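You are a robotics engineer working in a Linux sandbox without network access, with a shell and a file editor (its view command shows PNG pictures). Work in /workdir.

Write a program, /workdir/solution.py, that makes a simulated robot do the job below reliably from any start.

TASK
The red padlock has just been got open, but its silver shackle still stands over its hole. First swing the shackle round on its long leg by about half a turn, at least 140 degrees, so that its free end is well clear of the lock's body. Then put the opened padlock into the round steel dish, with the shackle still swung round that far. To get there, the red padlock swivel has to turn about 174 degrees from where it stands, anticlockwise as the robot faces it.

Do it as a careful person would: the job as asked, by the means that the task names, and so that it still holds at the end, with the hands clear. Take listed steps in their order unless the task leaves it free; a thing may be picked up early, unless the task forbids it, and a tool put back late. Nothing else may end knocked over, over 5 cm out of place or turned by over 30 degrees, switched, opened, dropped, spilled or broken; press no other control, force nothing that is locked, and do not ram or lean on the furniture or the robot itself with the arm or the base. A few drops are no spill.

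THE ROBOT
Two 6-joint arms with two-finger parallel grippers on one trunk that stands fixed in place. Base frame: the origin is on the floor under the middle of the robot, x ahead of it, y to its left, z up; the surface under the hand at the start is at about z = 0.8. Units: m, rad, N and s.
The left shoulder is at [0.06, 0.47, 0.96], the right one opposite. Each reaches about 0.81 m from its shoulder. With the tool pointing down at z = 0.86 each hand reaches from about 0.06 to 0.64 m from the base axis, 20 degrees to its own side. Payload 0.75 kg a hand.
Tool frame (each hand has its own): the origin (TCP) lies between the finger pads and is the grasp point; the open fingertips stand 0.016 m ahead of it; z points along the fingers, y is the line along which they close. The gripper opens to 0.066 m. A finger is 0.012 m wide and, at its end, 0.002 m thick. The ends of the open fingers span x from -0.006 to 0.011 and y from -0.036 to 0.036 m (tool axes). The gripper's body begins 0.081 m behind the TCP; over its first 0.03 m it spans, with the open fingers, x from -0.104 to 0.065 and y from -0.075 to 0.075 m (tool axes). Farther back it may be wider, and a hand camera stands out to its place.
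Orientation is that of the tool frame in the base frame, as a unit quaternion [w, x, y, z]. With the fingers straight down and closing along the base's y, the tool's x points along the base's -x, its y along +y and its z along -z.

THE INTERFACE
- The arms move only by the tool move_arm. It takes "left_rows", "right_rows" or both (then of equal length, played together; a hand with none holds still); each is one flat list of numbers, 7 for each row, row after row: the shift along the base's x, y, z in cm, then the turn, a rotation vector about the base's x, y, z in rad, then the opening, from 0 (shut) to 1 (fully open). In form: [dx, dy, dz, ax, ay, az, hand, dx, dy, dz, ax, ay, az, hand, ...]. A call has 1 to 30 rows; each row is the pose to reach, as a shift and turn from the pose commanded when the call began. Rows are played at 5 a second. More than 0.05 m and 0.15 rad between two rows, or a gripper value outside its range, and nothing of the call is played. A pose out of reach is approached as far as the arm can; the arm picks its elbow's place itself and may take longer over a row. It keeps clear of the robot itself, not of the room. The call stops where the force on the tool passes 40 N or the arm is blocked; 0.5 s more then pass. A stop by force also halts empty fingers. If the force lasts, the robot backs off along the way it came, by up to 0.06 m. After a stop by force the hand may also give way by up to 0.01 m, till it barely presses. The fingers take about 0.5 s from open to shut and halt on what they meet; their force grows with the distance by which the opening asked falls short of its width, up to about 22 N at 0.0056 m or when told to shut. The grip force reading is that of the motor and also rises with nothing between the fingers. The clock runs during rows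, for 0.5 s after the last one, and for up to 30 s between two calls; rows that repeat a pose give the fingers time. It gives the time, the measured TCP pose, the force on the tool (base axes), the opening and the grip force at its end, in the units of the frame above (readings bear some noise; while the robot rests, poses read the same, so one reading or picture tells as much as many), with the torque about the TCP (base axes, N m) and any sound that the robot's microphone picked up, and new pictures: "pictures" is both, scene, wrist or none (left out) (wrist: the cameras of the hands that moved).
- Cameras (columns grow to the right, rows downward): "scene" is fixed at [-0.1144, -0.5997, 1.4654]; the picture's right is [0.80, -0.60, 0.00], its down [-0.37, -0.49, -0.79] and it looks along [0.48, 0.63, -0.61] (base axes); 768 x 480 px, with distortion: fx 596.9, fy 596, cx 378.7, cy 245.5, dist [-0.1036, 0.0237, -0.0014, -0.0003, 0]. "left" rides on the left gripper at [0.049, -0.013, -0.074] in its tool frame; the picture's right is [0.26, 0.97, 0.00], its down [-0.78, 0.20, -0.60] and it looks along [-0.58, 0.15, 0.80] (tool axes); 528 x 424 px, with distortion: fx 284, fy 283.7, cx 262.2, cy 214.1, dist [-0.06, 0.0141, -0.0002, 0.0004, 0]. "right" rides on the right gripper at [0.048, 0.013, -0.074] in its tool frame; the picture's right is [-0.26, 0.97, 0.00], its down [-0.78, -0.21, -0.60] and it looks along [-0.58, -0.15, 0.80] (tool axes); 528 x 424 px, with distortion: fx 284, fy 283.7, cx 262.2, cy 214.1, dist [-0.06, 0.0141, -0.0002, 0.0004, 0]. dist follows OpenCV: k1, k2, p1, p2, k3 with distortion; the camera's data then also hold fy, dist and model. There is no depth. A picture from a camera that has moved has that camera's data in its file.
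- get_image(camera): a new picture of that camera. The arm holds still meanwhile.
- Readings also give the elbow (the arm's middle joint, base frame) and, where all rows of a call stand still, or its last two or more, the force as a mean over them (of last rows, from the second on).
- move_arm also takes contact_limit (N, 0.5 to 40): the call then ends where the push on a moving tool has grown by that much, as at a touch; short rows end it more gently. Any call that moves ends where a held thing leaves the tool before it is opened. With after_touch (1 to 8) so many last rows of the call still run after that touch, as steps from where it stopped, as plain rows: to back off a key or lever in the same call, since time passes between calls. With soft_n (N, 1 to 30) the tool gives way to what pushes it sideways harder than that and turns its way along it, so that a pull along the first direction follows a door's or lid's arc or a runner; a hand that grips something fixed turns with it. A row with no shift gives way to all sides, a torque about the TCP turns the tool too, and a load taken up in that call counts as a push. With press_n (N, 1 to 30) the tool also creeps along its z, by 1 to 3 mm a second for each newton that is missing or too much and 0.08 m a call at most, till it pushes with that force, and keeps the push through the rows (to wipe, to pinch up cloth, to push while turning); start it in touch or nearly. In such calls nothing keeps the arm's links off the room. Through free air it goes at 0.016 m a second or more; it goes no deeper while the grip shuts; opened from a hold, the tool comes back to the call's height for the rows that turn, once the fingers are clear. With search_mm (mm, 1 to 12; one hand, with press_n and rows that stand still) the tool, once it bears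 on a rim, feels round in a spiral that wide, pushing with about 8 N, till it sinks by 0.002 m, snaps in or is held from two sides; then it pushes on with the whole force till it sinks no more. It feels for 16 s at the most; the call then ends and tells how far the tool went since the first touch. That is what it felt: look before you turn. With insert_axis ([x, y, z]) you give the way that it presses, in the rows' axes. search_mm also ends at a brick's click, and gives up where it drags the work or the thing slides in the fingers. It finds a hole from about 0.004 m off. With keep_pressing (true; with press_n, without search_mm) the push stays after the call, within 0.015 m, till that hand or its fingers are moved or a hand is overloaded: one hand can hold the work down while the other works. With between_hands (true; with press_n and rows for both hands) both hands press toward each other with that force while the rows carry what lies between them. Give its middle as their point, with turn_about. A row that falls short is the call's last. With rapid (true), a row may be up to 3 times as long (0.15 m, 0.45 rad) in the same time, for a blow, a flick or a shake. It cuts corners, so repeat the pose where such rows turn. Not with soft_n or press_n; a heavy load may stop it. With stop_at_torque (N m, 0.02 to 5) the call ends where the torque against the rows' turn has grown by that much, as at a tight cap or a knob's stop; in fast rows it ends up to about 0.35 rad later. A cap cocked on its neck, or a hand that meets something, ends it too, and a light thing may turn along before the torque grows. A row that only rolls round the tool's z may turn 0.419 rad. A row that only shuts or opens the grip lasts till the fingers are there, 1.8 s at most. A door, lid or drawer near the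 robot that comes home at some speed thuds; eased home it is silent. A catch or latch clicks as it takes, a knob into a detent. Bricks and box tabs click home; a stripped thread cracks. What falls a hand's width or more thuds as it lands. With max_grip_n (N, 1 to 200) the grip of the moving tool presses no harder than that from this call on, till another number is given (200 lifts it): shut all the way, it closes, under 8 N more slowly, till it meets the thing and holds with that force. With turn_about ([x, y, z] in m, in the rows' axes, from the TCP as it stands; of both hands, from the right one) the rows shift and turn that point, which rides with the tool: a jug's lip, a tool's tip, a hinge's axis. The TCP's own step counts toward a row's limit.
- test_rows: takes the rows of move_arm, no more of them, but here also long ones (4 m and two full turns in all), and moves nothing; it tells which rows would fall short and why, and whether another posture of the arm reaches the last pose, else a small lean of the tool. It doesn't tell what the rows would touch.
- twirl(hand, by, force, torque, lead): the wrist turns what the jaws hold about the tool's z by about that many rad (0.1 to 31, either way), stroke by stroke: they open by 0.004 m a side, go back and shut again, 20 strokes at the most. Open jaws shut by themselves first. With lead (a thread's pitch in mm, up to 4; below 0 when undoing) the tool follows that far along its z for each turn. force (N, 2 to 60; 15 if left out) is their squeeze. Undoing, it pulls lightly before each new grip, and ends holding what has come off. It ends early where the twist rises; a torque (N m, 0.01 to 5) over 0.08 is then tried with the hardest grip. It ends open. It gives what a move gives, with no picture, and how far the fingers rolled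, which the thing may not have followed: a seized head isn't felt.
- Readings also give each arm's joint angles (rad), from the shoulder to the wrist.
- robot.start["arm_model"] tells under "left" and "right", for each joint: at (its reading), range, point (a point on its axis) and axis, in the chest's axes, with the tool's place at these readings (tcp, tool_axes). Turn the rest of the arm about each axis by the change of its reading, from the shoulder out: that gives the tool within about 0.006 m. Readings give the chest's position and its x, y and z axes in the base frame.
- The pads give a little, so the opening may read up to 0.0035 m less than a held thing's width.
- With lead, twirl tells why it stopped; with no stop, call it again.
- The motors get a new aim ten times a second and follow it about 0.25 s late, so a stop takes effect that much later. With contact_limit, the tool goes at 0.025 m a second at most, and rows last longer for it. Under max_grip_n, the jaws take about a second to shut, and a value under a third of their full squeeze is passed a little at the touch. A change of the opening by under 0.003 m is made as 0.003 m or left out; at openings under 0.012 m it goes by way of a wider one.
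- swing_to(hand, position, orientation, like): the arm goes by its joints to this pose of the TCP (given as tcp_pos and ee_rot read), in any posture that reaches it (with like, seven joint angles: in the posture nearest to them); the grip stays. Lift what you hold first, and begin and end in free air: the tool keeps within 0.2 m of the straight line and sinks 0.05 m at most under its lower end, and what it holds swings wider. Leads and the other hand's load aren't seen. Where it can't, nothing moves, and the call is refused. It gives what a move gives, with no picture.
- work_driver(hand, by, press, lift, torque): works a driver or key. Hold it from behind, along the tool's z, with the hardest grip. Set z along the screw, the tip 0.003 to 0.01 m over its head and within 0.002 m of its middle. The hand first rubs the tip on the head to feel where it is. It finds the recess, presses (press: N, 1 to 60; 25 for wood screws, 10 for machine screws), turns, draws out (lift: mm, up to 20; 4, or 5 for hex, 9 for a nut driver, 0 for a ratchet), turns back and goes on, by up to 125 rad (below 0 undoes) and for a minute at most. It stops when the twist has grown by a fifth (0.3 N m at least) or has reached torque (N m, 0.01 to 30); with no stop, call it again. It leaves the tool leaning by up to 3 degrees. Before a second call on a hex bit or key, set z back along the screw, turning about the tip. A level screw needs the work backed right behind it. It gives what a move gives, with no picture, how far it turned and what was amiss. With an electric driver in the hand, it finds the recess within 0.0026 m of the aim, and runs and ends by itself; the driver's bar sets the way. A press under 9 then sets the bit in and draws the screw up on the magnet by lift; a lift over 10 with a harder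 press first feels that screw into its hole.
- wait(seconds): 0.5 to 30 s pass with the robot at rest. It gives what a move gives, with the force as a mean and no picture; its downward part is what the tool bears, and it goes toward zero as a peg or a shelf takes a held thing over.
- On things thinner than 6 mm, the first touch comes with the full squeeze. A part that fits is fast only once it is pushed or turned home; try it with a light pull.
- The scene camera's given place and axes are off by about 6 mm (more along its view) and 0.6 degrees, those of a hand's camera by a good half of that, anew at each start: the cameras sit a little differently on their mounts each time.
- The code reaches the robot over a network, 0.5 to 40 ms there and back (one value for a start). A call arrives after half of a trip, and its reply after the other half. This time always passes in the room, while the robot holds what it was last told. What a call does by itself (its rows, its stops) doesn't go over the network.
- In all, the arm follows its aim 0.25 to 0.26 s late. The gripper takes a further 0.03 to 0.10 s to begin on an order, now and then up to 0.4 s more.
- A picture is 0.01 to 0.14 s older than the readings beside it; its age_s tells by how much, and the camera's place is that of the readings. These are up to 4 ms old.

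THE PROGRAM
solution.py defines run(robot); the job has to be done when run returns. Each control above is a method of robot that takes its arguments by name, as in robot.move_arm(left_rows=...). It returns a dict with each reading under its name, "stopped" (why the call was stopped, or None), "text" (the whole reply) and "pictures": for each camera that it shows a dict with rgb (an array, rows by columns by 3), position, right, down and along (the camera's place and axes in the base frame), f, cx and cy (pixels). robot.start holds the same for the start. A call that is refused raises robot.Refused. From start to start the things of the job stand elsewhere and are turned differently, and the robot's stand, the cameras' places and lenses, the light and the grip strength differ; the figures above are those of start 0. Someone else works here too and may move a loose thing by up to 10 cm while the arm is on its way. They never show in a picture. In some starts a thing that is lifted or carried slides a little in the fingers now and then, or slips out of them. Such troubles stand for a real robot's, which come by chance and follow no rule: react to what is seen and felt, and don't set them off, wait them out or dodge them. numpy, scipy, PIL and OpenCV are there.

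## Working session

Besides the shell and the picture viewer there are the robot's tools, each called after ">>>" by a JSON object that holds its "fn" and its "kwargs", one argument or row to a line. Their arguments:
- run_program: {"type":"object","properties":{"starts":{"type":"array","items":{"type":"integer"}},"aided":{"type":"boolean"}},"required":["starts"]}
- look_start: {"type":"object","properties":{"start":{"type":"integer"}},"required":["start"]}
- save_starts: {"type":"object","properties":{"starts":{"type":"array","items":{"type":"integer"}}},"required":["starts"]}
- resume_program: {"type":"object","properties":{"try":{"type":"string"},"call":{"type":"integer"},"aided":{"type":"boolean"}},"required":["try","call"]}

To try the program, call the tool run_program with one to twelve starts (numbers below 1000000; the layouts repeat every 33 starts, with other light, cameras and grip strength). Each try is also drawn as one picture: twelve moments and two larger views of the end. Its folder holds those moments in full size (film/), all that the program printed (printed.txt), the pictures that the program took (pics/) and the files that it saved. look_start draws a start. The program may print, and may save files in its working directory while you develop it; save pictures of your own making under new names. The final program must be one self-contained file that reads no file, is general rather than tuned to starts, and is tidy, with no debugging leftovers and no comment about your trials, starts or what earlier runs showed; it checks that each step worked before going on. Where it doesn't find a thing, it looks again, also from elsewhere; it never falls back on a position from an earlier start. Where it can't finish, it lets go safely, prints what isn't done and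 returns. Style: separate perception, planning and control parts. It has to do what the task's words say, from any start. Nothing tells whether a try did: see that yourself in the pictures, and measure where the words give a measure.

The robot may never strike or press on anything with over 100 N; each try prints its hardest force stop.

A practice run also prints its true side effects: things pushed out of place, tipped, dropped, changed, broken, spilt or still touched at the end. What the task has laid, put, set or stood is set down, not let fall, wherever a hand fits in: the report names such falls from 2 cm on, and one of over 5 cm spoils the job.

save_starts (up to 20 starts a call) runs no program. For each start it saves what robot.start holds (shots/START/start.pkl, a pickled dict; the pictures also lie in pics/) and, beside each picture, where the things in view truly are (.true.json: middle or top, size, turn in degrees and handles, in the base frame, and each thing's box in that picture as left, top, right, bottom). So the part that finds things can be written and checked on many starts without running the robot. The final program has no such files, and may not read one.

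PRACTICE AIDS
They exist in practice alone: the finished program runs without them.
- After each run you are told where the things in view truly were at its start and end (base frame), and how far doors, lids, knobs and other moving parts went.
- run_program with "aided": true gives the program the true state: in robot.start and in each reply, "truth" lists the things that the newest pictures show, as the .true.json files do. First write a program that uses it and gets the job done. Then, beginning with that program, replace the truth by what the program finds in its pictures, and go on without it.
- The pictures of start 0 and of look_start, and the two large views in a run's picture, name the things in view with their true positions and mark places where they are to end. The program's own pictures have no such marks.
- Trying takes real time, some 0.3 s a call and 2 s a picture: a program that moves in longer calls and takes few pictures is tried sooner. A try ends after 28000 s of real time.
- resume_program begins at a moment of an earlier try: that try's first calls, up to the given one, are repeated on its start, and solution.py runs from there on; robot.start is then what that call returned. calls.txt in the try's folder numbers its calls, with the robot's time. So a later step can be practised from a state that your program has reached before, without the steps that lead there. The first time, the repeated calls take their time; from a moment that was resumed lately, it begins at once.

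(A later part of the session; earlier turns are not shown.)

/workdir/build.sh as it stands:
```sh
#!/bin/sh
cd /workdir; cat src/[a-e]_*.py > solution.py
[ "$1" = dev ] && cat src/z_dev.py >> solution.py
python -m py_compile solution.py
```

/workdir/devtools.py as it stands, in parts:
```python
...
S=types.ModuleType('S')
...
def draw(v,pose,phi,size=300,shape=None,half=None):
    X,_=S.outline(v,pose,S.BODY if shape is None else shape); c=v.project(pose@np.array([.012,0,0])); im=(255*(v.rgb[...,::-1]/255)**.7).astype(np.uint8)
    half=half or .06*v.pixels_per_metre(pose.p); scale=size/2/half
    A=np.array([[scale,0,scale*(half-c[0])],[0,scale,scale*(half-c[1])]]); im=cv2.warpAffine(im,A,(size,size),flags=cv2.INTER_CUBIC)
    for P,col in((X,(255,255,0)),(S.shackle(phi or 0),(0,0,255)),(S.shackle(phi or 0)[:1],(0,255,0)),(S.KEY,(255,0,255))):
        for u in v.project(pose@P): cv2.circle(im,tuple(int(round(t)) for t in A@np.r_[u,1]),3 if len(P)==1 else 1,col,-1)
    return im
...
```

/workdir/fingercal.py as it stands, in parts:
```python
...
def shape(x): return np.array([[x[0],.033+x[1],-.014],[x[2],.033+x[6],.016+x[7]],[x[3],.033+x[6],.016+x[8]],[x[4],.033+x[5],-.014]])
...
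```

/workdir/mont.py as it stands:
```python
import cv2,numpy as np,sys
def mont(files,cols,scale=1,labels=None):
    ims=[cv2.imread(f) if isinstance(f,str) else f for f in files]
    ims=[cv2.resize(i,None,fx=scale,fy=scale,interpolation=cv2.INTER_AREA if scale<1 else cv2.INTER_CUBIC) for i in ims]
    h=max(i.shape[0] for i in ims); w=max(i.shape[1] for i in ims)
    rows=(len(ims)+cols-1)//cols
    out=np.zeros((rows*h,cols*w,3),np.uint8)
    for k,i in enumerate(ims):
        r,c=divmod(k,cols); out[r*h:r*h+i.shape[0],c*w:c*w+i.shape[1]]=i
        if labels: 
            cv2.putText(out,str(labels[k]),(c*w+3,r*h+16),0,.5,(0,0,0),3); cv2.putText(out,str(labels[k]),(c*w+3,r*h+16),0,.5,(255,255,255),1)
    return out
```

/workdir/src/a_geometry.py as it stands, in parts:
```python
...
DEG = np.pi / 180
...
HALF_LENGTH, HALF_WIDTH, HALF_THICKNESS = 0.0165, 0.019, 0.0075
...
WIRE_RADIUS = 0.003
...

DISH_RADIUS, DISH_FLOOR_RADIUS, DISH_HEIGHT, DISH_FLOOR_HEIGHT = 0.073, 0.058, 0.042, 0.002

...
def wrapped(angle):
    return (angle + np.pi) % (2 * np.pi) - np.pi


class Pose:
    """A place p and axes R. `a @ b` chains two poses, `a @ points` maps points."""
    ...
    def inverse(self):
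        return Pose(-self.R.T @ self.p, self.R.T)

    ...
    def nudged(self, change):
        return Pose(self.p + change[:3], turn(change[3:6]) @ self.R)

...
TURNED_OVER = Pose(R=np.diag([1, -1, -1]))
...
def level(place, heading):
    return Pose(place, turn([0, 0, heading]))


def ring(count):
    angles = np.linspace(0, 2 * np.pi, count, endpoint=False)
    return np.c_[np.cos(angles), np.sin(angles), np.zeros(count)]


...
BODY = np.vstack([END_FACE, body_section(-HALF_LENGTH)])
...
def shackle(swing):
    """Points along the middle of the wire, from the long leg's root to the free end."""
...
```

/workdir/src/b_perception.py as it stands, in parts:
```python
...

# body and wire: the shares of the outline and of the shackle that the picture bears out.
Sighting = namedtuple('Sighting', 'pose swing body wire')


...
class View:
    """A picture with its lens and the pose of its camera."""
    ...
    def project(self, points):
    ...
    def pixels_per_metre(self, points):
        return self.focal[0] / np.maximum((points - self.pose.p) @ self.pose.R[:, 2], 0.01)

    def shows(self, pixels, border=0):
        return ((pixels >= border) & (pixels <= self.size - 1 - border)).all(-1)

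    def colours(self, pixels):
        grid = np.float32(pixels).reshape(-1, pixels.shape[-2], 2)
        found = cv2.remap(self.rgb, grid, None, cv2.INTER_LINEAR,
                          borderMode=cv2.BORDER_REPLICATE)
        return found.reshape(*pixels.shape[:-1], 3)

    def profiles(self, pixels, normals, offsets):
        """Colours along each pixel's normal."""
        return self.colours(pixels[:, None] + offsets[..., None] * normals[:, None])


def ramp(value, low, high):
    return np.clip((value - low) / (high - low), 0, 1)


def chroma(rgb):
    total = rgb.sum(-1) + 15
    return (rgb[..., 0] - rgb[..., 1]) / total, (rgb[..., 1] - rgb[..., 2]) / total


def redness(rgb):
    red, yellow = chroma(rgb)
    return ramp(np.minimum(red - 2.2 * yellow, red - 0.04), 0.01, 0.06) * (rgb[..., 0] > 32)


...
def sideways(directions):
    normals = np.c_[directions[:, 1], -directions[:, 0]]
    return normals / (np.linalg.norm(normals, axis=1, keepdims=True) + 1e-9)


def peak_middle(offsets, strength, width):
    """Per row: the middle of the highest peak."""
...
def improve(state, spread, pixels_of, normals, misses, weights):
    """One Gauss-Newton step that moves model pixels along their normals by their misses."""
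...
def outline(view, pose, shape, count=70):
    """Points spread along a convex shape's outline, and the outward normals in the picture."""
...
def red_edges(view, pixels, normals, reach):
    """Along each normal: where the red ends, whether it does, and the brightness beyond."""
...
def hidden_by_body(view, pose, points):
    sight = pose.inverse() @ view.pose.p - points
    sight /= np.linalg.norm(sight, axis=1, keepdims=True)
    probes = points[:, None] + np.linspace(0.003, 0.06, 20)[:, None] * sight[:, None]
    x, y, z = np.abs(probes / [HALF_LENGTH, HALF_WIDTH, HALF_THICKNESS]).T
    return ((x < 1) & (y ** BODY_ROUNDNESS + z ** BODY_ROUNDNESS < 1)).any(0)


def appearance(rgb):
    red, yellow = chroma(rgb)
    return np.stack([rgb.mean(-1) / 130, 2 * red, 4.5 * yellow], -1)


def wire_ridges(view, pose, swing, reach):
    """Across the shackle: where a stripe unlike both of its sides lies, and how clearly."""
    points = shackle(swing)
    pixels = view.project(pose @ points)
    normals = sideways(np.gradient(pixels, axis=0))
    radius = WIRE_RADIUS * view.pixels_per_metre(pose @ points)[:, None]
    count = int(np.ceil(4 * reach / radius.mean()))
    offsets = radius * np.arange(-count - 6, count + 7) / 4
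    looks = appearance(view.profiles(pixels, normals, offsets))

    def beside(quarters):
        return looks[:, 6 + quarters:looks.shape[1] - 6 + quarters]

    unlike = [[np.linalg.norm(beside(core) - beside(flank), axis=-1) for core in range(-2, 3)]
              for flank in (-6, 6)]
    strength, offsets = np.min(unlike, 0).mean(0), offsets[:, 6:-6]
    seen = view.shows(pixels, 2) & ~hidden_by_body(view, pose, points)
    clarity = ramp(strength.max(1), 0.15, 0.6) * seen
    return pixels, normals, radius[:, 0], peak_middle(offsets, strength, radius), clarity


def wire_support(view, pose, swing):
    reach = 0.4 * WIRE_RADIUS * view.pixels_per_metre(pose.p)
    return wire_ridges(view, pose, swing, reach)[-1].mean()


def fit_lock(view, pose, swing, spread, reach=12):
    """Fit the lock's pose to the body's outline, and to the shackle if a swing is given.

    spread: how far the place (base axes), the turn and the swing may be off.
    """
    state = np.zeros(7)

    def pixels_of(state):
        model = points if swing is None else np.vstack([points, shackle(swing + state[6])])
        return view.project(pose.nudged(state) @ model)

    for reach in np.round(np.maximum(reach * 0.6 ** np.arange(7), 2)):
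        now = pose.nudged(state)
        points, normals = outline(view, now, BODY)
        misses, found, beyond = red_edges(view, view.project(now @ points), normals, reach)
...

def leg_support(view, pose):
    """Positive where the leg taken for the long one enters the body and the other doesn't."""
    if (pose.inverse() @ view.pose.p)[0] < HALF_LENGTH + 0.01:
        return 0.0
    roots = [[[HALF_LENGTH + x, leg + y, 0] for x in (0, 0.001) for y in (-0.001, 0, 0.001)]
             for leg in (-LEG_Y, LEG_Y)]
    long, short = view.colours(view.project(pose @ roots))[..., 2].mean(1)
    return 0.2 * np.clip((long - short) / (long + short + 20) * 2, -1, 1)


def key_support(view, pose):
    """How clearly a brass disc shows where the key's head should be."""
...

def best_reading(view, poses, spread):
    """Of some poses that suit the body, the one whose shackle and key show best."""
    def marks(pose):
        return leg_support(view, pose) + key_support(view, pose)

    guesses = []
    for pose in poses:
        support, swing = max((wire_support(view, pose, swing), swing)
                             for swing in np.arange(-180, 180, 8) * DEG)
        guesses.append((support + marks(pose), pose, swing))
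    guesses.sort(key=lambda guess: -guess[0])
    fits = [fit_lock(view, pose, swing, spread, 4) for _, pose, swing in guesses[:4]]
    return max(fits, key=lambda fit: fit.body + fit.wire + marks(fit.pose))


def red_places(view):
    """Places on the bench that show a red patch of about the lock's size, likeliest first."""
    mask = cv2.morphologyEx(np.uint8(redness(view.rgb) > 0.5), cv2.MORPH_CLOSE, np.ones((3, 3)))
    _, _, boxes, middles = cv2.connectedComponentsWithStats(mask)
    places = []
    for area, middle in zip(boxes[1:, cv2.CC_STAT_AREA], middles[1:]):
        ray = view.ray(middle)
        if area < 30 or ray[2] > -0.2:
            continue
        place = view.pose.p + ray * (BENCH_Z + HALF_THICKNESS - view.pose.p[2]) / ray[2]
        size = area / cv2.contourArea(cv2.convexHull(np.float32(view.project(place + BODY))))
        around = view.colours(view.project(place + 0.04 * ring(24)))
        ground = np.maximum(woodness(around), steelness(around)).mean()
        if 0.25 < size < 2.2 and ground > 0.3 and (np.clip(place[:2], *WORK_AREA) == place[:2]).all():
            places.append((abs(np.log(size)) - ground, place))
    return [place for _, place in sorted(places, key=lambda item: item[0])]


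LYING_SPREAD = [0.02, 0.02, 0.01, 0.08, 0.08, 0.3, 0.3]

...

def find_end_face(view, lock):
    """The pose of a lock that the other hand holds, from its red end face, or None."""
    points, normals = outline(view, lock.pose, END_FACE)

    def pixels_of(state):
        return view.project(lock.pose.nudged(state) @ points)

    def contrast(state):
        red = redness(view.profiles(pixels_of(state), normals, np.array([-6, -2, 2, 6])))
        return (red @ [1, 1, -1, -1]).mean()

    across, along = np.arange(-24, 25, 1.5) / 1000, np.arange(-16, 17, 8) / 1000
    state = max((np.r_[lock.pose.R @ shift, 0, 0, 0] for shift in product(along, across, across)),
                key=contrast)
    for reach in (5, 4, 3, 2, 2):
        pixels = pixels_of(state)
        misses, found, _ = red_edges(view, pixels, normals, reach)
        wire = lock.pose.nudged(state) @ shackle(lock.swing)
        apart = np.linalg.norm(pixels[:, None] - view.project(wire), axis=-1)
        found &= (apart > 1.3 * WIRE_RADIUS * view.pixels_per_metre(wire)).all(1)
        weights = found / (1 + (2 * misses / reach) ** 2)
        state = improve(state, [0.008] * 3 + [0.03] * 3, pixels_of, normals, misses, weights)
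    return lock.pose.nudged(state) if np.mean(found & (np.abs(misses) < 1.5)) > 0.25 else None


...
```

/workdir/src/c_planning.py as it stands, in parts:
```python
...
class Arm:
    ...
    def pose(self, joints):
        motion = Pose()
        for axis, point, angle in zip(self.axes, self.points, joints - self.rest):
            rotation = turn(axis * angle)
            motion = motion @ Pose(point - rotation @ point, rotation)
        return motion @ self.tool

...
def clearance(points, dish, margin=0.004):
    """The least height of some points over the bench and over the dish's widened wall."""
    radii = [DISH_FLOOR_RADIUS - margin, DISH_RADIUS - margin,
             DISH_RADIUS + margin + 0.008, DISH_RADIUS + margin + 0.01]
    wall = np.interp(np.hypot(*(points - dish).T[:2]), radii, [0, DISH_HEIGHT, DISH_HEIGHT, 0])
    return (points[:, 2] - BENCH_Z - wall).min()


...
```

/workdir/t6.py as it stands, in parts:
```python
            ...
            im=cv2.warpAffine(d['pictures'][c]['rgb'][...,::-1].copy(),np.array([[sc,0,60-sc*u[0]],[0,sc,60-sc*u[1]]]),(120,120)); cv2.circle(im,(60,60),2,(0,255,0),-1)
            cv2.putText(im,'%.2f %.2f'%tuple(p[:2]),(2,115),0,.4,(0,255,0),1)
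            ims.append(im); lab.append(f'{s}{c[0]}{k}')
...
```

```bash
cd /workdir; cat runs/010_start5/printed.txt | cut -c1-220; cat > show.py <<'E'
from devtools import *
import sys
def load(run): return pickle.load(open(glob.glob(f'runs/{run}*')[0]+'/log.pkl','rb'))
def view(e): return S.View(e[1],S.Pose(*e[2]))
def sight(x): return S.Sighting(S.Pose(x[0],x[1]),*x[2:])
def tile(e,size=220):
    v=view(e); r=e[4]; n=e[0]
    if n in('find_dish','red_places') or r is None:
        im=e[1]['rgb'][...,::-1].copy()
        if n=='find_dish' and r is not None:
            for u in v.project(r+[0,0,.04]+.073*S.ring(40)): cv2.circle(im,(int(np.clip(u[0],-9,2000)),int(np.clip(u[1],-9,2000))),3,(0,0,255),-1)
        if n=='red_places':
            for p in r: cv2.circle(im,tuple(int(t) for t in v.project(p)),25,(255,0,0),3)
        return cv2.resize(im,None,fx=size/im.shape[1],fy=size/im.shape[1],interpolation=cv2.INTER_AREA)
    if n=='find_end_face': return draw(v,S.Pose(*r),e[3][0][2],size,S.END_FACE)
    return draw(v,S.Pose(r[0],r[1]),r[2],size)
if __name__=='__main__':
    log=load(sys.argv[1]); idx=[int(a) for a in sys.argv[2:]] or range(len(log)); size=220 if len(idx)>12 else 330 if len(idx)>6 else 440
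    cv2.imwrite('v/a.png',mont([tile(log[i],size) for i in idx],1320//size,1,[f'{i} {log[i][0][:12]}'+(' NONE' if log[i][4] is None else '') for i in idx]))
E
python show.py 010
```

```text
   [0] find_dish: [ 0.3744 -0.2234  0.802 ] (0.0s)
   [1] red_places: [array([0.3865, 0.1001, 0.8075])] (0.0s)
   [2] plan_look: cost 0.4 left None p[368.7 100.1 926. ] x[-0.98  0.   -0.17] z[ 0.17 -0.   -0.98] (0.0s)
3 park/travel right n10 p[ 298. -362. 1075.] err[-2.4 -1.5  4.9][ 0.6  0.  -0. ] F[10.  5.  8.] gap 0.066 
6 find_lock/travel left n6 p[366. 104. 919.] err[-2.9  3.4 -7.2][ 0.9  0.5 -0.1] F[ 2. -1.  5.] gap 0.066 
   [2] find_lying_lock: p[381.3  98.9 805.2] x[-0.99 -0.07  0.1 ] z[0.1  0.04 0.99] phi -2 b 0.69 w 1.00 (0.2s)
   grasp cost 4.0 left 0.064 p[-0.4  0.  10.2] x[ 0.97  0.   -0.26] z[-0.26  0.   -0.97]
8 pick/travel left n3 p[367. 100. 905.] err[-0.5 -0.9  0.6][-0.2  0.  -0.3] F[ 1. -2.  6.] gap 0.066 
   [3] follow_lying_lock: p[382.4 100.2 804.7] x[-0.99 -0.07  0.07] z[0.07 0.04 1.  ] phi -1 b 0.70 w 1.00 (0.0s)
9 advance/pick left n3 p[375. 103. 857.] err[-0.2  1.  -2. ][ 0.1 -0.1  0. ] F[ 1. -4.  4.] gap 0.066 
   [4] follow_lying_lock: p[386.2 103.7 804.3] x[-0.99 -0.08  0.08] z[0.08 0.05 1.  ] phi -1 b 0.73 w 1.00 (0.0s)
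10 advance/pick left n2 p[383. 107. 836.] err[-0.3  2.   0.3][ 0.1  0.2 -0.1] F[-7.  8.  4.] gap 0.066 
   [5] follow_lying_lock: p[388.4 104.2 805.2] x[-0.99 -0.08  0.08] z[0.08 0.04 1.  ] phi -2 b 0.73 w 1.00 (0.0s)
12 pick/settle left n1 p[386. 106. 835.] err[0.3 0.7 0. ][ 0.1 -0.2 -0.1] F[-9. 11.  3.] gap 0.066 
13 advance/pick left n3 p[390. 104. 817.] err[ 0.  -1.1  3.4][-0.2 -0.3 -0.3] F[-7.  5. 10.] gap 0.0654 
   [6] follow_lying_lock: p[389.8 105.1 805.5] x[-0.99 -0.09  0.09] z[0.08 0.05 1.  ] phi -7 b 0.74 w 0.99 (0.0s)
16 pick/lift left n3 p[391. 103. 833.] err[ 1.1  1.3 -3.3][0.1 0.  0.2] F[ -1.   1. -11.] gap 0.0371 
   [7] find_held_lock: p[ 1.8  0.4 10.7] x[ 0.97 -0.   -0.26] z[-0.26 -0.01 -0.97] phi -4 b 0.70 w 1.00 (0.1s)
   [8] plan_station: cost 0.9 None None p[370.3   6.1 859. ] x[-0.   -0.91  0.42] z[ 0.01 -0.42 -0.91] (0.1s)
22 swing/travel left n17 p[370.   7. 855.] err[-0.1  0.5 -3.9][ 1.9 -0.  -0.2] F[-11.  14.   1.] gap 0.0371 
   [8] find_held_lock: p[ 1.9  0.3 10.4] x[ 0.96 -0.01 -0.27] z[-0.27 -0.01 -0.96] phi -10 b 0.71 w 1.00 (0.1s)
27 push/travel right n19 p[ 357. -105.  919.] err[-1.7 -2.4 -7.8][-0.9  2.   0.3] F[-10.  -8.   3.] gap 0.0 
28 swing/push right n2 p[360. -72. 903.] err[ 1.6 -0.3  1.5][ 0.2 -0.1  0.1] F[ -9. -10.   3.] gap 0.0 
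   [9] find_end_face: p[369.9  -5.7 846.7] x[-0.02 -0.78  0.63] z[-0.03  0.63  0.78] (0.4s)
30 push/settle right n2 p[363. -78. 877.] err[-2.1 -1.9 -2.4][-0.7 -0.1 -0.1] F[2. 3. 4.] gap 0.0 
31 push/settle right n1 p[363. -77. 880.] err[-1.9 -0.3  0.6][0.3 0.4 0.5] F[-11.  -6.   3.] gap 0.0 
32 push/settle right n1 p[366. -77. 880.] err[ 1.3 -0.5 -0. ][ 0.1  0.6 -0.6] F[-9. -7.  3.] gap 0.0 
33 push/settle right n4 p[363. -54. 860.] err[-2.6  0.5 -1.5][-0.2  0.1 -0. ] F[ -8. -10.   4.] gap 0.0 
34 push/settle right n1 p[364. -55. 860.] err[-0.9 -0.7 -1.2][-0.6 -0.6  0.9] F[-10.  -8.   4.] gap 0.0 
37 swing/push right n11 p[381. -44. 874.] err[1.6 0.1 0.1][ 0.3 -0.4 -0.1] F[-9. -9.  3.] gap 0.0 
40 swing/push right n11 p[373. -30. 886.] err[-0.4  1.5 -4.7][0.  0.4 0.2] F[ 3.  2. -8.] gap 0.0 
43 swing/push right n11 p[353. -26. 896.] err[-0.8  0.5 -0.3][-0.   0.4  0.1] F[13. 10. -6.] gap 0.0 
46 swing/push right n10 p[336. -35. 887.] err[-0.6 -2.  -0.1][-0.1 -0.3  0.2] F[12. 10. -6.] gap 0.0 
48 swing/push right n7 p[340. -68. 923.] err[0.3 0.1 1.5][0.1 0.3 0.3] F[ 9. 11. -6.] gap 0.0 
   [10] find_held_lock: p[ 1.9  0.3 10.4] x[ 0.96 -0.01 -0.27] z[-0.27 -0.01 -0.96] phi 159 b 0.76 w 1.00 (0.1s)
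53 park/travel right n19 p[ 299. -350. 1077.] err[-0.7  9.9  7.1][ 3.6 -1.4  2.4] F[ 1. -1. -9.] gap 0.0 
   [11] find_dish: [ 0.3734 -0.2238  0.802 ] (0.0s)
   [12] plan_placing: cost inf None None None (0.0s)
   [12] plan_relay: cost 0.3 None None p[324.   -0.2 818. ] x[-0.96  0.   -0.27] z[ 0.27 -0.01 -0.96] (0.2s)
57 lay_aside/travel left n15 p[322.  -0. 841.] err[-1.7 -0.3 -2. ][-1.   0.7 -0.9] F[ 2. -4.  4.] gap 0.0371 
58 lay_down/settle left n1 p[323.   3. 837.] err[-1.   2.9 -4. ][ 0.3  0.3 -0.4] F[-8. 17. -0.] gap 0.0371 
59 lay_down/settle left n1 p[324.   1. 839.] err[ 0.2  1.2 -1.7][ 0.2  0.2 -0.3] F[-3. 10.  1.] gap 0.0371 
60 lay_aside/lay_down left n2 p[324.  -2. 828.] err[ 0.3 -2.2 -2.2][-1.1 -0.4 -0.2] F[ 2. -4.  5.] gap 0.0371 
61 lay_aside/lay_down left n2 p[324.  -1. 816.] err[ 0.5 -0.7  3.3][-0.2 -0.4 -0.2] F[-4.  8.  5.] gap 0.0371 
65 lay_aside/lay_down left n8 p[303.  -1. 876.] err[-4.9 -1.9  0.6][-0.4  1.4  0.2] F[ -0.   1. -10.] gap 0.0501 
   [12] follow_lying_lock: p[327.3  -2.5 799.9] x[-0.88  0.    0.47] z[0.47 0.01 0.88] phi -103 b 0.64 w 0.83 (0.0s)
   grasp cost 0.9 right 0.064 p[-0.4  0.  10.2] x[ 0.97  0.   -0.26] z[-0.26  0.   -0.97]
69 park/travel left n14 p[ 300.  359. 1082.] err[-0.2 -1.3 12.1][-1.6 -1.3 -0.2] F[ 2. -1. -8.] gap 0.0501 
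74 pick/travel right n14 p[342.   0. 879.] err[-10.9   1.7 -17.2][-0.3  1.   0.5] F[-18. -26.  -3.] gap 0.0637 
   [13] follow_lying_lock: p[322.4  -2.2 807.1] x[-0.99  0.09  0.14] z[0.15 0.03 0.99] phi -94 b 0.84 w 0.69 (0.0s)
76 advance/pick right n6 p[322.  -0. 854.] err[ 2.5 -0.6 -7.7][-0.3 -0.7 -0.1] F[12. 23. -2.] gap 0.0637 
   [14] follow_lying_lock: p[328.7  -4.6 804.8] x[-0.9   0.11  0.42] z[ 0.42 -0.02  0.91] phi -91 b 0.54 w 0.86 (0.0s)
78 advance/pick right n4 p[337.  -3. 836.] err[-0.5  1.8  0.5][ 0.4 -0.4  0.6] F[-16. -22.   1.] gap 0.0637 
   [15] follow_lying_lock: p[324.6  -4.2 805.7] x[-0.98  0.11  0.16] z[0.16 0.02 0.99] phi -92 b 0.49 w 0.78 (0.0s)
80 pick/settle right n9 p[326.  -4. 835.] err[ 1.1 -0.5 -0.5][-0.2 -0.  -0.6] F[12. 24. -3.] gap 0.0637 
82 advance/pick right n3 p[326.  -4. 820.] err[-0.5 -0.2  6.5][-0.  -0.5  0.7] F[ 2.  7. 20.] gap 0.0621 
   [16] follow_lying_lock: p[324.1  -4.  808.6] x[-0.97  0.13  0.18] z[ 0.18 -0.    0.98] phi -88 b 0.57 w 0.69 (0.0s)
85 pick/lift right n3 p[329.  -0. 842.] err[2.3 0.3 2.5][ 0.  0. -0.] F[ -1.  -2. -10.] gap 0.0371 
   [17] find_held_lock: p[ 3.4 -0.5 11.4] x[ 0.98 -0.01 -0.22] z[-0.22 -0.05 -0.97] phi 95 b 0.50 w 0.85 (0.1s)
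   [18] plan_station: cost 0.9 None None p[371.1  -8.3 858.5] x[-0.    0.89  0.46] z[-0.05  0.46 -0.89] (0.1s)
90 swing/travel right n14 p[371.  -8. 857.] err[ 0.   0.5 -1.7][-1.6 -0.4  0.3] F[14. 18. -6.] gap 0.0371 
   [18] find_held_lock: p[ 4.1 -0.3 10.7] x[ 0.98 -0.02 -0.2 ] z[-0.2  -0.03 -0.98] phi 165 b 0.66 w 0.85 (0.1s)
   [19] find_dish: [ 0.3707 -0.2254  0.802 ] (0.0s)
   [20] plan_placing: cost 0.0 None None p[ 382.9 -227.9  820.8] x[-0.7  -0.68 -0.2 ] z[ 0.16  0.12 -0.98] (0.0s)
98 lay_in_dish/travel right n33 p[ 382. -230.  876.] err[-1.4 -1.9 -2.7][1.1 1.7 0.4] F[2. 1. 4.] gap 0.0371 
   [20] find_held_lock: p[ 4.1 -0.3 11.1] x[ 0.98 -0.02 -0.18] z[-0.18 -0.04 -0.98] phi 170 b 0.67 w 0.33 (0.1s)
   [21] find_dish: [ 0.3649 -0.2198  0.802 ] (0.0s)
100 lay_down/settle right n4 p[ 380. -221.  878.] err[3.  0.8 2.3][-0.3  0.4  0.6] F[-10. -10.  -0.] gap 0.0371 
101 lay_down/settle right n1 p[ 379. -220.  884.] err[1.6 1.6 8.1][ 0.8 -1.   0.1] F[13. 10. -4.] gap 0.0371 
102 lay_down/settle right n2 p[ 377. -221.  876.] err[-0.1  1.3  0.4][ 0.1 -0.3 -0. ] F[2. 1. 5.] gap 0.0371 
104 lay_in_dish/lay_down right n6 p[ 375. -221.  834.] err[-1.8  0.7  0.5][ 0.1 -0.   0.3] F[2. 2. 5.] gap 0.0371 
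106 lay_in_dish/lay_down right n3 p[ 378. -220.  834.] err[ 0.7  2.2 17.8][ 0.7 -1.   0.7] F[2. 2. 2.] gap 0.0371 stopped in row 4 (right hand): the force on the tool passed its limit at 48 N (the readings are from after
110 lay_in_dish/lay_down right n6 p[ 368. -220.  878.] err[ 0.3  7.6 -2.2][ 1.3  0.2 -2. ] F[ -1.  -1. -10.] gap 0.0501 
   [22] follow_lying_lock: p[ 376.9 -220.3  821.6] x[-0.7  -0.71  0.05] z[0.03 0.04 1.  ] phi 173 b 0.69 w 0.48 (0.0s)
113 let_go right n10 p[ 360. -226.  958.] err[1.2 0.7 0.9][-0.  -0.3  0.1] F[ 0. -1. -9.] gap 0.0501 
115 park/travel right n8 p[ 300. -358. 1072.] err[0.2 1.9 2.1][-0.2 -0.6  0.2] F[-0.  1. -9.] gap 0.0501 
Done: the opened padlock lies in the dish.
```

View /workdir/v/a.png

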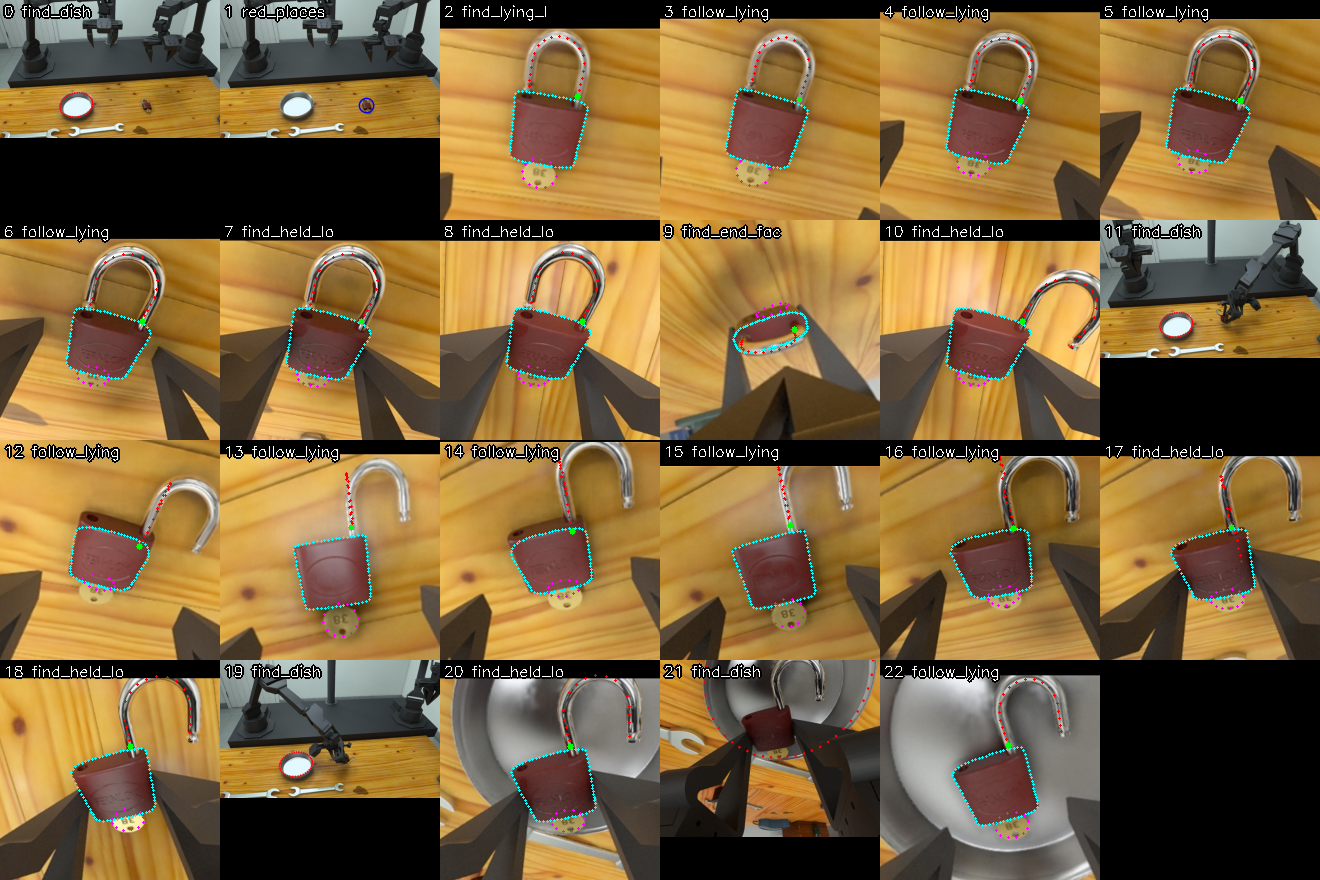

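View /workdir/runs/010_start5/film.png

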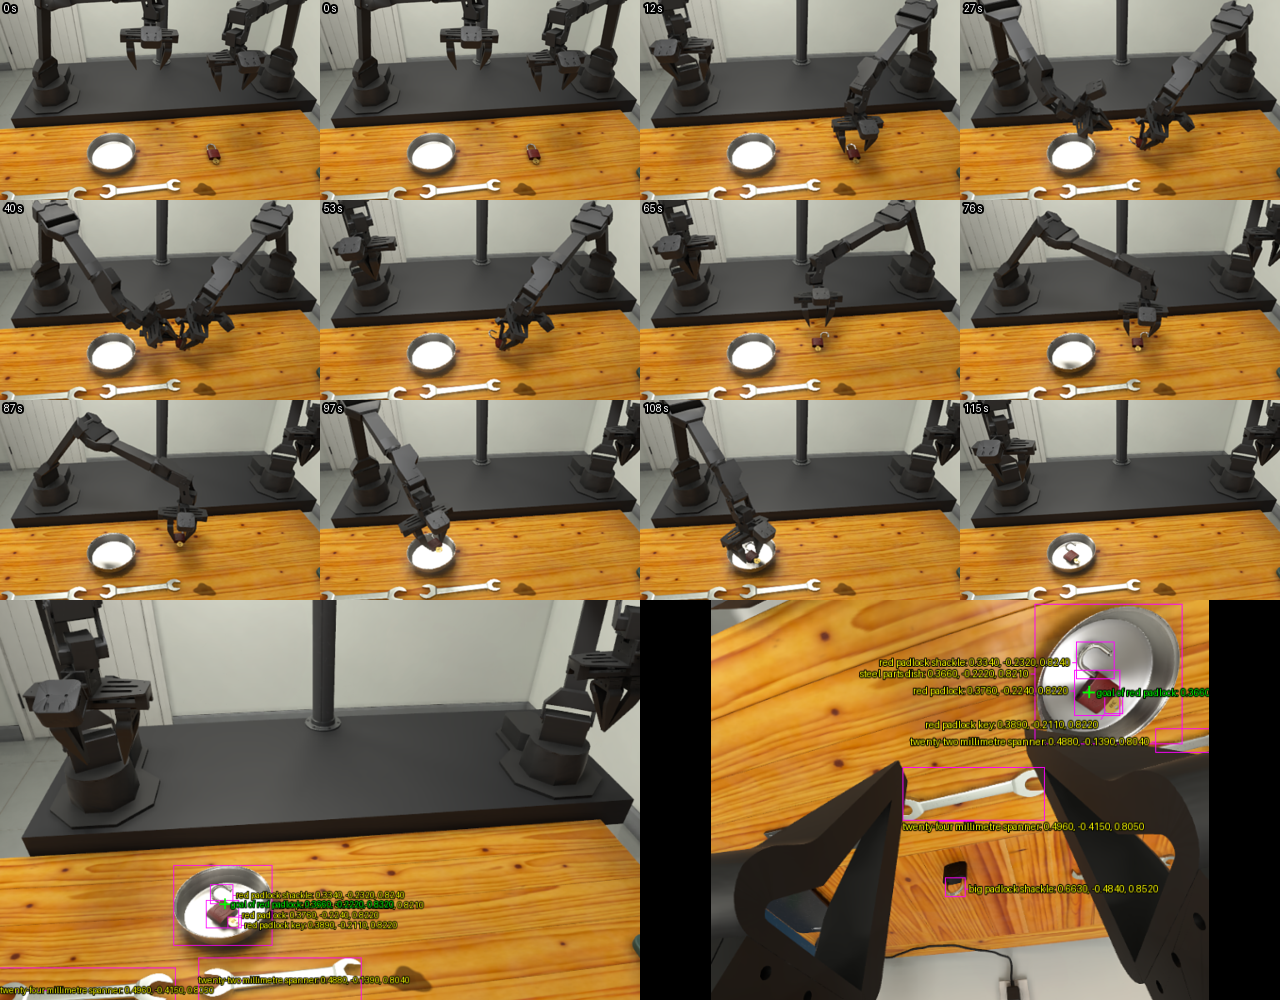

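```bash
cd /workdir; cat > t7.py <<'E'
from show import *
log=load('010'); ims=[]
for i,ref in[(12,None),(14,None),(13,None),(22,None)]:
    e=log[i]; v=view(e); c=v.project(sight(e[4]).pose.p).astype(int); x0,y0=max(c[0]-70,0),max(c[1]-75,0); crop=v.rgb[y0:y0+130,x0:x0+140]
    red,yel=S.chroma(crop)
    g=lambda a:np.uint8(np.clip(a,0,1)*255)[...,None].repeat(3,2)
    ims+=[np.uint8(crop[...,::-1]),g(S.redness(crop)),g(red*3),g(yel*3)]
    print(i); col=c[0]-x0
    for y in range(20,75,3): print(y,crop[y,col].round(),'%.2f %.2f'%(red[y,col],yel[y,col]),end=' | ')
    print()
cv2.imwrite('v/a.png',mont(ims,4,2))
E
python t7.py
```

```text
12
20 [161. 109.  38.] 0.16 0.22 | 23 [141.  94.  33.] 0.17 0.22 | 26 [118.  77.  25.] 0.17 0.22 | 29 [72. 36.  6.] 0.27 0.23 | 32 [60. 25.  8.] 0.33 0.16 | 35 [64. 26.  8.] 0.33 0.17 | 38 [67. 28.  8.] 0.34 0.17 | 41 [68. 26.  8.] 0.37 0.16 | 44 [73. 26. 15.] 0.37 0.09 | 47 [119.  70.  68.] 0.18 0.01 | 50 [106.  52.  49.] 0.24 0.02 | 53 [107.  53.  49.] 0.24 0.02 | 56 [107.  52.  47.] 0.25 0.02 | 59 [104.  50.  47.] 0.25 0.01 | 62 [109.  58.  55.] 0.22 0.01 | 65 [106.  50.  47.] 0.26 0.01 | 68 [109.  52.  48.] 0.25 0.02 | 71 [108.  51.  48.] 0.25 0.01 | 74 [106.  53.  50.] 0.24 0.01 | 
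14
20 [92. 59. 13.] 0.18 0.26 | 23 [67. 38.  8.] 0.23 0.23 | 26 [58. 29.  9.] 0.26 0.18 | 29 [64. 33. 15.] 0.25 0.14 | 32 [68. 33. 13.] 0.27 0.15 | 35 [71. 31. 13.] 0.31 0.14 | 38 [86. 43. 40.] 0.23 0.02 | 41 [89. 49. 47.] 0.20 0.01 | 44 [85. 43. 42.] 0.23 0.01 | 47 [85. 42. 41.] 0.24 0.01 | 50 [82. 41. 40.] 0.23 0.01 | 53 [84. 44. 42.] 0.22 0.01 | 56 [84. 45. 42.] 0.21 0.01 | 59 [84. 43. 40.] 0.23 0.01 | 62 [84. 41. 40.] 0.24 0.01 | 65 [87. 43. 41.] 0.24 0.01 | 68 [89. 44. 41.] 0.24 0.02 | 71 [84. 40. 37.] 0.25 0.01 | 74 [85. 41. 39.] 0.24 0.01 | 
13
20 [190. 147.  98.] 0.10 0.11 | 23 [189. 149. 102.] 0.09 0.10 | 26 [188. 150. 104.] 0.08 0.10 | 29 [186. 148. 104.] 0.08 0.10 | 32 [182. 145.  99.] 0.08 0.10 | 35 [175. 139.  97.] 0.09 0.10 | 38 [163. 130.  96.] 0.08 0.08 | 41 [152. 117.  95.] 0.09 0.06 | 44 [113.  76.  73.] 0.13 0.01 | 47 [133. 102. 106.] 0.09 -0.01 | 50 [129.  98. 102.] 0.09 -0.01 | 53 [128.  97.  99.] 0.09 -0.01 | 56 [126.  94.  97.] 0.10 -0.01 | 59 [96. 56. 57.] 0.18 -0.00 | 62 [124.  91.  93.] 0.10 -0.01 | 65 [119.  86.  87.] 0.11 -0.01 | 68 [113.  79.  82.] 0.12 -0.01 | 71 [111.  77.  78.] 0.12 -0.00 | 74 [105.  70.  74.] 0.13 -0.01 | 
22
20 [38. 30. 26.] 0.07 0.03 | 23 [35. 26. 23.] 0.09 0.03 | 26 [31. 22. 21.] 0.10 0.01 | 29 [26. 17. 16.] 0.12 0.01 | 32 [24. 14. 14.] 0.14 0.00 | 35 [42. 28. 26.] 0.13 0.02 | 38 [45. 28. 26.] 0.15 0.02 | 41 [51. 31. 29.] 0.16 0.01 | 44 [55. 31. 30.] 0.18 0.01 | 47 [60. 22. 20.] 0.32 0.02 | 50 [75. 31. 28.] 0.30 0.02 | 53 [74. 31. 29.] 0.29 0.02 | 56 [73. 31. 29.] 0.29 0.02 | 59 [73. 31. 28.] 0.28 0.02 | 62 [73. 32. 29.] 0.28 0.02 | 65 [72. 30. 28.] 0.29 0.02 | 68 [74. 33. 30.] 0.28 0.02 | 71 [77. 35. 32.] 0.26 0.02 | 74 [75. 35. 31.] 0.26 0.02 | 
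```

View /workdir/v/a.png

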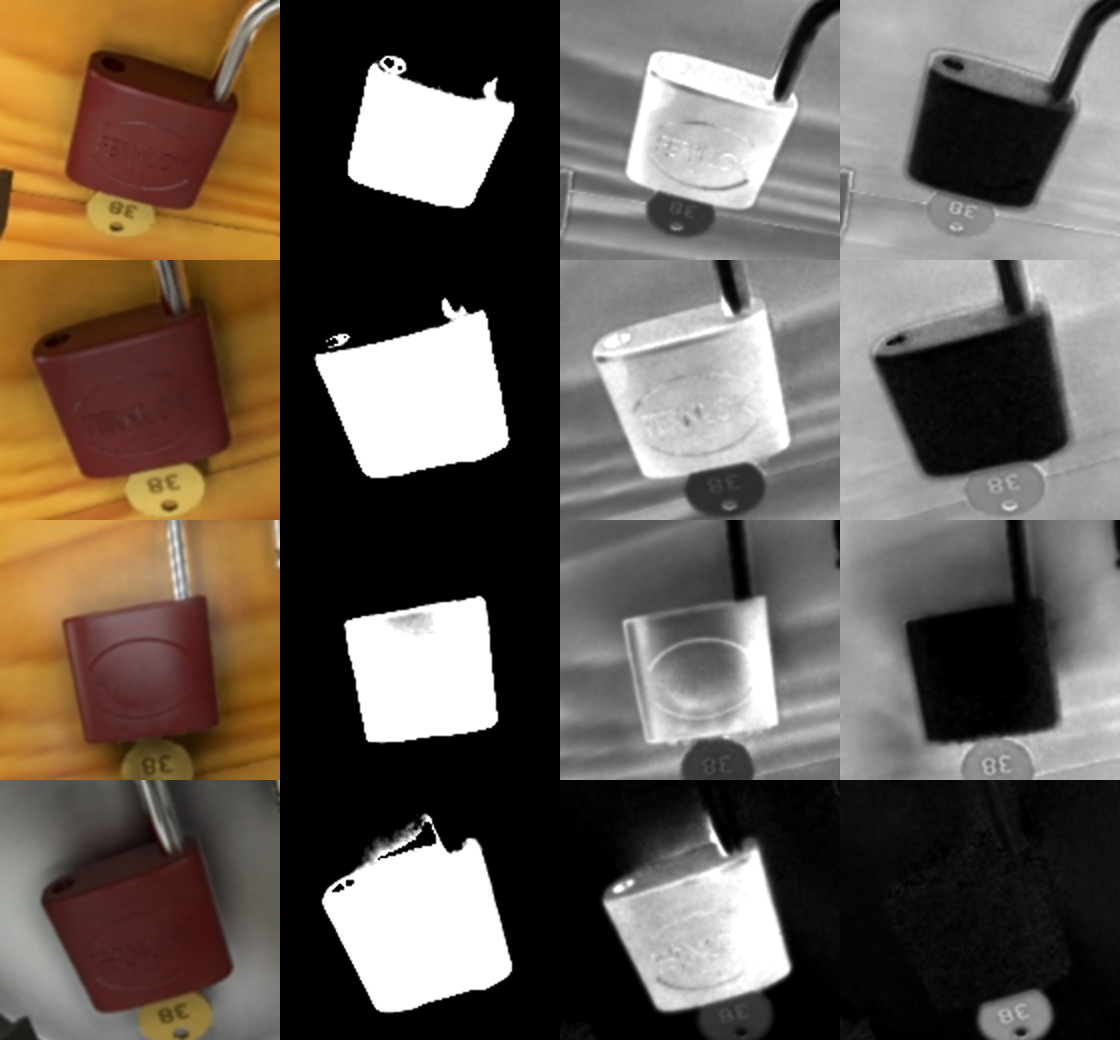

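```bash
cd /workdir; python - <<'E'
p='/workdir/src/b_perception.py'; s=open(p).read()
a=s.index("def wire_ridges"); b=s.index("def leg_support")
s=s[:a]+'''def wire_ridges(view, pose, swing, reach):
    """Across the shackle: where a stripe unlike both of its sides lies, and how clearly."""
    points = shackle(swing)
    pixels = view.project(pose @ points)
    normals = sideways(np.gradient(pixels, axis=0))
    radius = WIRE_RADIUS * view.pixels_per_metre(pose @ points)[:, None]
    count = int(np.ceil(4 * reach / radius.mean()))
    offsets = radius * np.arange(-count - 6, count + 7) / 4
    looks = appearance(view.profiles(pixels, normals, offsets))

    def beside(quarters):
        return looks[:, 6 + quarters:looks.shape[1] - 6 + quarters]

    unlike = [[np.linalg.norm(beside(core) - beside(flank), axis=-1) for core in range(-2, 3)]
              for flank in (-6, 6)]
    strength, offsets = np.min(unlike, 0).mean(0), offsets[:, 6:-6]
    seen = view.shows(pixels, 2) & ~hidden_by_body(view, pose, points)
    return Ridges(pixels, normals, radius[:, 0], peak_middle(offsets, strength, radius),
                  ramp(strength.max(1), 0.1, 0.5) * seen, seen)


def wire_support(view, pose, swing):
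    """Positive where the picture shows the shackle so; parts in line count only once."""
    ridges = wire_ridges(view, pose, swing, 0.4 * WIRE_RADIUS * view.pixels_per_metre(pose.p))
    apart = np.linalg.norm(ridges.pixels[:, None] - ridges.pixels, axis=-1)
    crowd = np.maximum(1 - apart / (2 * ridges.radius), 0).sum(1)
    return ((ridges.clarity - 0.25) * ridges.seen / crowd).sum() / 8


def red_outline(view, pose, close):
    """The body's outline as far as it is red.

    The end that faces the camera may mirror the bench and look brown. It is left out till
    the fit is close, and then its colour tells at which of its rims the red ends.
    """
    points, normals = outline(view, pose, BODY)
    eye = pose.inverse() @ view.pose.p
    end = np.sign(eye[0]) * points[:, 0] > HALF_LENGTH - 1e-5
    if abs(eye[0]) < HALF_LENGTH + 0.1 * abs(eye[2]) or not end.any():
        return points, normals
    if not close:
        return points[~end], normals[~end]
    if redness(view.colours(view.project(pose @ (points[end] * [1, 0.8, 0])))).mean() < 0.5:
        points[end, 2] = np.copysign(points[end, 2], eye[2])
    return points, normals


def fit_lock(view, pose, swing, spread, reach=12):
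    """Fit the lock's pose to the body's outline, and to the shackle if a swing is given.

    spread: how far the place, the turn (both in the view's axes) and the swing may be off.
    """
    state = np.zeros(7)

    def pixels_of(state):
        model = points if swing is None else np.vstack([points, shackle(swing + state[6])])
        return view.project(pose.nudged(state) @ model)

    for stage, reach in enumerate(np.round(np.maximum(reach * 0.6 ** np.arange(7), 2))):
        now = pose.nudged(state)
        points, normals = red_outline(view, now, stage > 3)
        misses, found, beyond = red_edges(view, view.project(now @ points), normals, reach)
        found &= beyond > 60  # a dark neighbour is a finger, which may hide the true edge
        body = np.mean(found & (np.abs(misses) < 1.2))
        noise = np.full(len(misses), 0.7)
        if swing is not None:
            ridges = wire_ridges(view, now, swing + state[6], reach)
            normals, misses = np.vstack([normals, ridges.normals]), np.r_[misses, ridges.misses]
            found, noise = np.r_[found, ridges.clarity ** 2], np.r_[noise, 0.15 * ridges.radius + 0.3]
        weights = 0.3 * found / noise ** 2 / (1 + (misses / (noise + reach / 3)) ** 2)
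        state = improve(state, spread, pixels_of, normals, misses, weights)
    pose = pose.nudged(state)
    if swing is None:
        return Sighting(pose, None, body, 0.0)
    swing = wrapped(swing + state[6])
    return Sighting(pose, swing, body, wire_support(view, pose, swing))


'''+s[b:]
s=s.replace('''# body and wire: the shares of the outline and of the shackle that the picture bears out.
Sighting = namedtuple('Sighting', 'pose swing body wire')
''','''# body and wire: how well the picture bears out the body's outline and the shackle.
Sighting = namedtuple('Sighting', 'pose swing body wire')
Ridges = namedtuple('Ridges', 'pixels normals radius misses clarity seen')
''')
a=s.index("def best_reading"); b=s.index("def red_places")
s=s[:a]+'''def best_reading(view, poses, spread, last=None):
    """Of some poses that suit the body, the one whose shackle and key show best.

    Where the picture leaves it open, the reading stays with the last one.
    """
    def marks(pose):
        return leg_support(view, pose) + key_support(view, pose)

    def sameness(pose, swing):
        if not last or pose.R[:, 1] @ last.pose.R[:, 1] < 0.7:
            return 0.0
        return 0.05 + 0.15 * ramp(abs(wrapped(swing - last.swing)), 35 * DEG, 10 * DEG)

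    guesses = []
    for pose in poses:
        support, swing = max((wire_support(view, pose, swing) + sameness(pose, swing), swing)
                             for swing in np.arange(-180, 180, 8) * DEG)
        guesses.append((support + marks(pose), pose, swing))
    guesses.sort(key=lambda guess: -guess[0])
    fits = [fit_lock(view, pose, swing, spread, 4) for _, pose, swing in guesses[:4]]
    return max(fits, key=lambda fit: fit.body + fit.wire + marks(fit.pose) + sameness(*fit[:2]))


'''+s[b:]
a=s.index("LYING_SPREAD ="); b=s.index("def find_end_face")
s=s[:a]+'''LYING_SPREAD = [0.02, 0.02, 0.01, 0.06, 0.06, 0.3, 0.3]
HELD_SPREAD = [0.005, 0.001, 0.005, 0.05, 0.2, 0.02, 0.3]


def find_lying_lock(view):
    """The lock on the bench or in the dish, lying any way round, or None."""
    for place in red_places(view)[:2]:
        fits = [fit_lock(view, level(place, heading), None, LYING_SPREAD)
                for heading in np.arange(0, 180, 30) * DEG]
        first = max(fits, key=lambda fit: fit.body)
        across = [fit for fit in fits if abs(fit.pose.R[:, 0] @ first.pose.R[:, 0]) < 0.7]
        bodies = [first] + sorted(across, key=lambda fit: -fit.body)[:1]
        poses = [fit.pose @ end @ face for fit in bodies
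                 for end in (Pose(), END_FOR_END) for face in (Pose(), TURNED_OVER)]
        lock = best_reading(view, poses, LYING_SPREAD)
        if lock.body > 0.35 and lock.wire > 0:
            return lock
    return None


def follow_lying_lock(view, last):
    """The lock at or close to where it was last seen, or None."""
    body = fit_lock(view, level(last.pose.p, last.pose.heading), None, LYING_SPREAD, 25)
    lock = best_reading(view, [body.pose, body.pose @ TURNED_OVER], LYING_SPREAD, last)
    return lock if lock.body > 0.45 and lock.wire > 0 else find_lying_lock(view)


def find_held_lock(view, last):
    """The lock between the fingers, for a view in the tool frame, or None."""
    starts = [last.pose.nudged(np.array([0, -last.pose.p[1], 0, 0, pitch * DEG, 0]))
              for pitch in (0, -15, 15, -35, 35)]
    fits = [fit_lock(view, start, None, HELD_SPREAD, 16) for start in starts]
    best = max(fit.body for fit in fits)
    pose = next(fit.pose for fit in fits if fit.body >= best - 0.03)
    lock = best_reading(view, [pose, pose @ TURNED_OVER], HELD_SPREAD, last)
    return lock if lock.body > 0.25 else None


'''+s[b:]
open(p,'w').write(s)
p='/workdir/src/a_geometry.py'; s=open(p).read()
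s=s.replace("0.073, 0.058, 0.042, 0.002","0.073, 0.058, 0.042, 0.014"); open(p,'w').write(s)
p='/workdir/src/c_planning.py'; s=open(p).read()
s=s.replace("radii, [0, DISH_HEIGHT, DISH_HEIGHT, 0])","radii,\n                     [DISH_FLOOR_HEIGHT, DISH_HEIGHT, DISH_HEIGHT, 0])"); open(p,'w').write(s)
E
cat > redo.py <<'E'
# re-run the current perception on a run's logged pictures, chaining the results
from show import *
def f(s): return 'None' if s is None else f'p{(s.pose.p*1000).round(1)} x{s.pose.R[:,0].round(2)} z{s.pose.R[:,2].round(2)} phi {s.swing/S.DEG:.0f} b {s.body:.2f} w {s.wire:.2f}'
ims=[];lab=[]
for run in sys.argv[1:]:
    run,_,idx=run.partition(':'); log=load(run)
    for i,e in enumerate(log):
        if idx and str(i) not in idx.split(','): continue
        if 'lock' not in e[0]: continue
        v=view(e); r=getattr(S,e[0])(v,*[sight(a) for a in e[3]]); print(run,i,e[0][:11],f(r),'| was',None if e[4] is None else '%.0f'%(e[4][2]/S.DEG))
        ims.append(tile((e[0],e[1],e[2],e[3],None if r is None else (r.pose.p,r.pose.R,*r[1:])))); lab.append(f'{run} {i}')
cv2.imwrite('v/a.png',mont(ims[:30],6,1,lab))
E
python redo.py 010; ./build.sh dev
```

```text
010 2 find_lying_ p[381.4  99.  804.9] x[-1.   -0.07  0.06] z[0.06 0.03 1.  ] phi 2 b 0.81 w 1.04 | was -2
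010 3 follow_lyin p[382.4 100.3 804.5] x[-1.   -0.07  0.03] z[0.03 0.06 1.  ] phi -0 b 0.71 w 1.04 | was -1
010 4 follow_lyin p[385.8 103.6 804.3] x[-1.   -0.08  0.02] z[0.01 0.04 1.  ] phi 3 b 0.70 w 1.02 | was -1
010 5 follow_lyin p[387.8 104.2 805.3] x[-1.   -0.08  0.03] z[0.02 0.04 1.  ] phi 1 b 0.70 w 1.01 | was -2
010 6 follow_lyin p[389.6 105.1 805.6] x[-0.99 -0.08  0.08] z[0.07 0.05 1.  ] phi -9 b 0.73 w 0.99 | was -7
010 7 find_held_l p[ 1.9  0.3 10.6] x[ 0.97 -0.   -0.26] z[-0.26 -0.01 -0.97] phi -8 b 0.63 w 0.99 | was -4
010 8 find_held_l p[ 1.9  0.3 10.3] x[ 0.96 -0.01 -0.27] z[-0.27 -0.01 -0.96] phi -10 b 0.71 w 0.99 | was -10
010 10 find_held_l p[ 2.   0.3 10.2] x[ 0.96 -0.01 -0.27] z[-0.27 -0.01 -0.96] phi 159 b 0.76 w 0.99 | was 159
010 12 follow_lyin p[319.7  -2.3 803.4] x[-0.99  0.04  0.09] z[0.09 0.06 0.99] phi 159 b 0.80 w 1.00 | was -103
010 13 follow_lyin p[321.9  -2.  808.9] x[-1.    0.09  0.04] z[0.04 0.01 1.  ] phi 162 b 0.87 w 1.04 | was -94
010 14 follow_lyin p[322.6  -3.8 807.7] x[-1.    0.09  0.04] z[ 0.04 -0.02  1.  ] phi 170 b 0.89 w 0.83 | was -91
010 15 follow_lyin p[323.5  -3.9 807.2] x[-1.    0.09 -0.04] z[-0.05 -0.02  1.  ] phi 169 b 0.61 w 0.70 | was -92
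010 16 follow_lyin p[322.6  -4.  808.7] x[-0.99  0.1   0.06] z[ 0.06 -0.02  1.  ] phi 164 b 0.49 w 0.86 | was -88
010 17 find_held_l p[ 4.5 -0.3 10.5] x[ 0.98 -0.02 -0.19] z[-0.19 -0.05 -0.98] phi 170 b 0.49 w 0.80 | was 95
010 18 find_held_l p[ 4.2 -0.3 10.5] x[ 0.98 -0.02 -0.2 ] z[-0.2  -0.03 -0.98] phi 168 b 0.67 w 0.85 | was 165
010 20 find_held_l p[ 4.1 -0.2 11.1] x[ 0.98 -0.02 -0.18] z[-0.18 -0.04 -0.98] phi 169 b 0.67 w 0.33 | was 170
010 22 follow_lyin p[ 376.9 -220.3  821.6] x[-0.7  -0.71  0.04] z[0.03 0.03 1.  ] phi 176 b 0.67 w 0.59 | was 173
```

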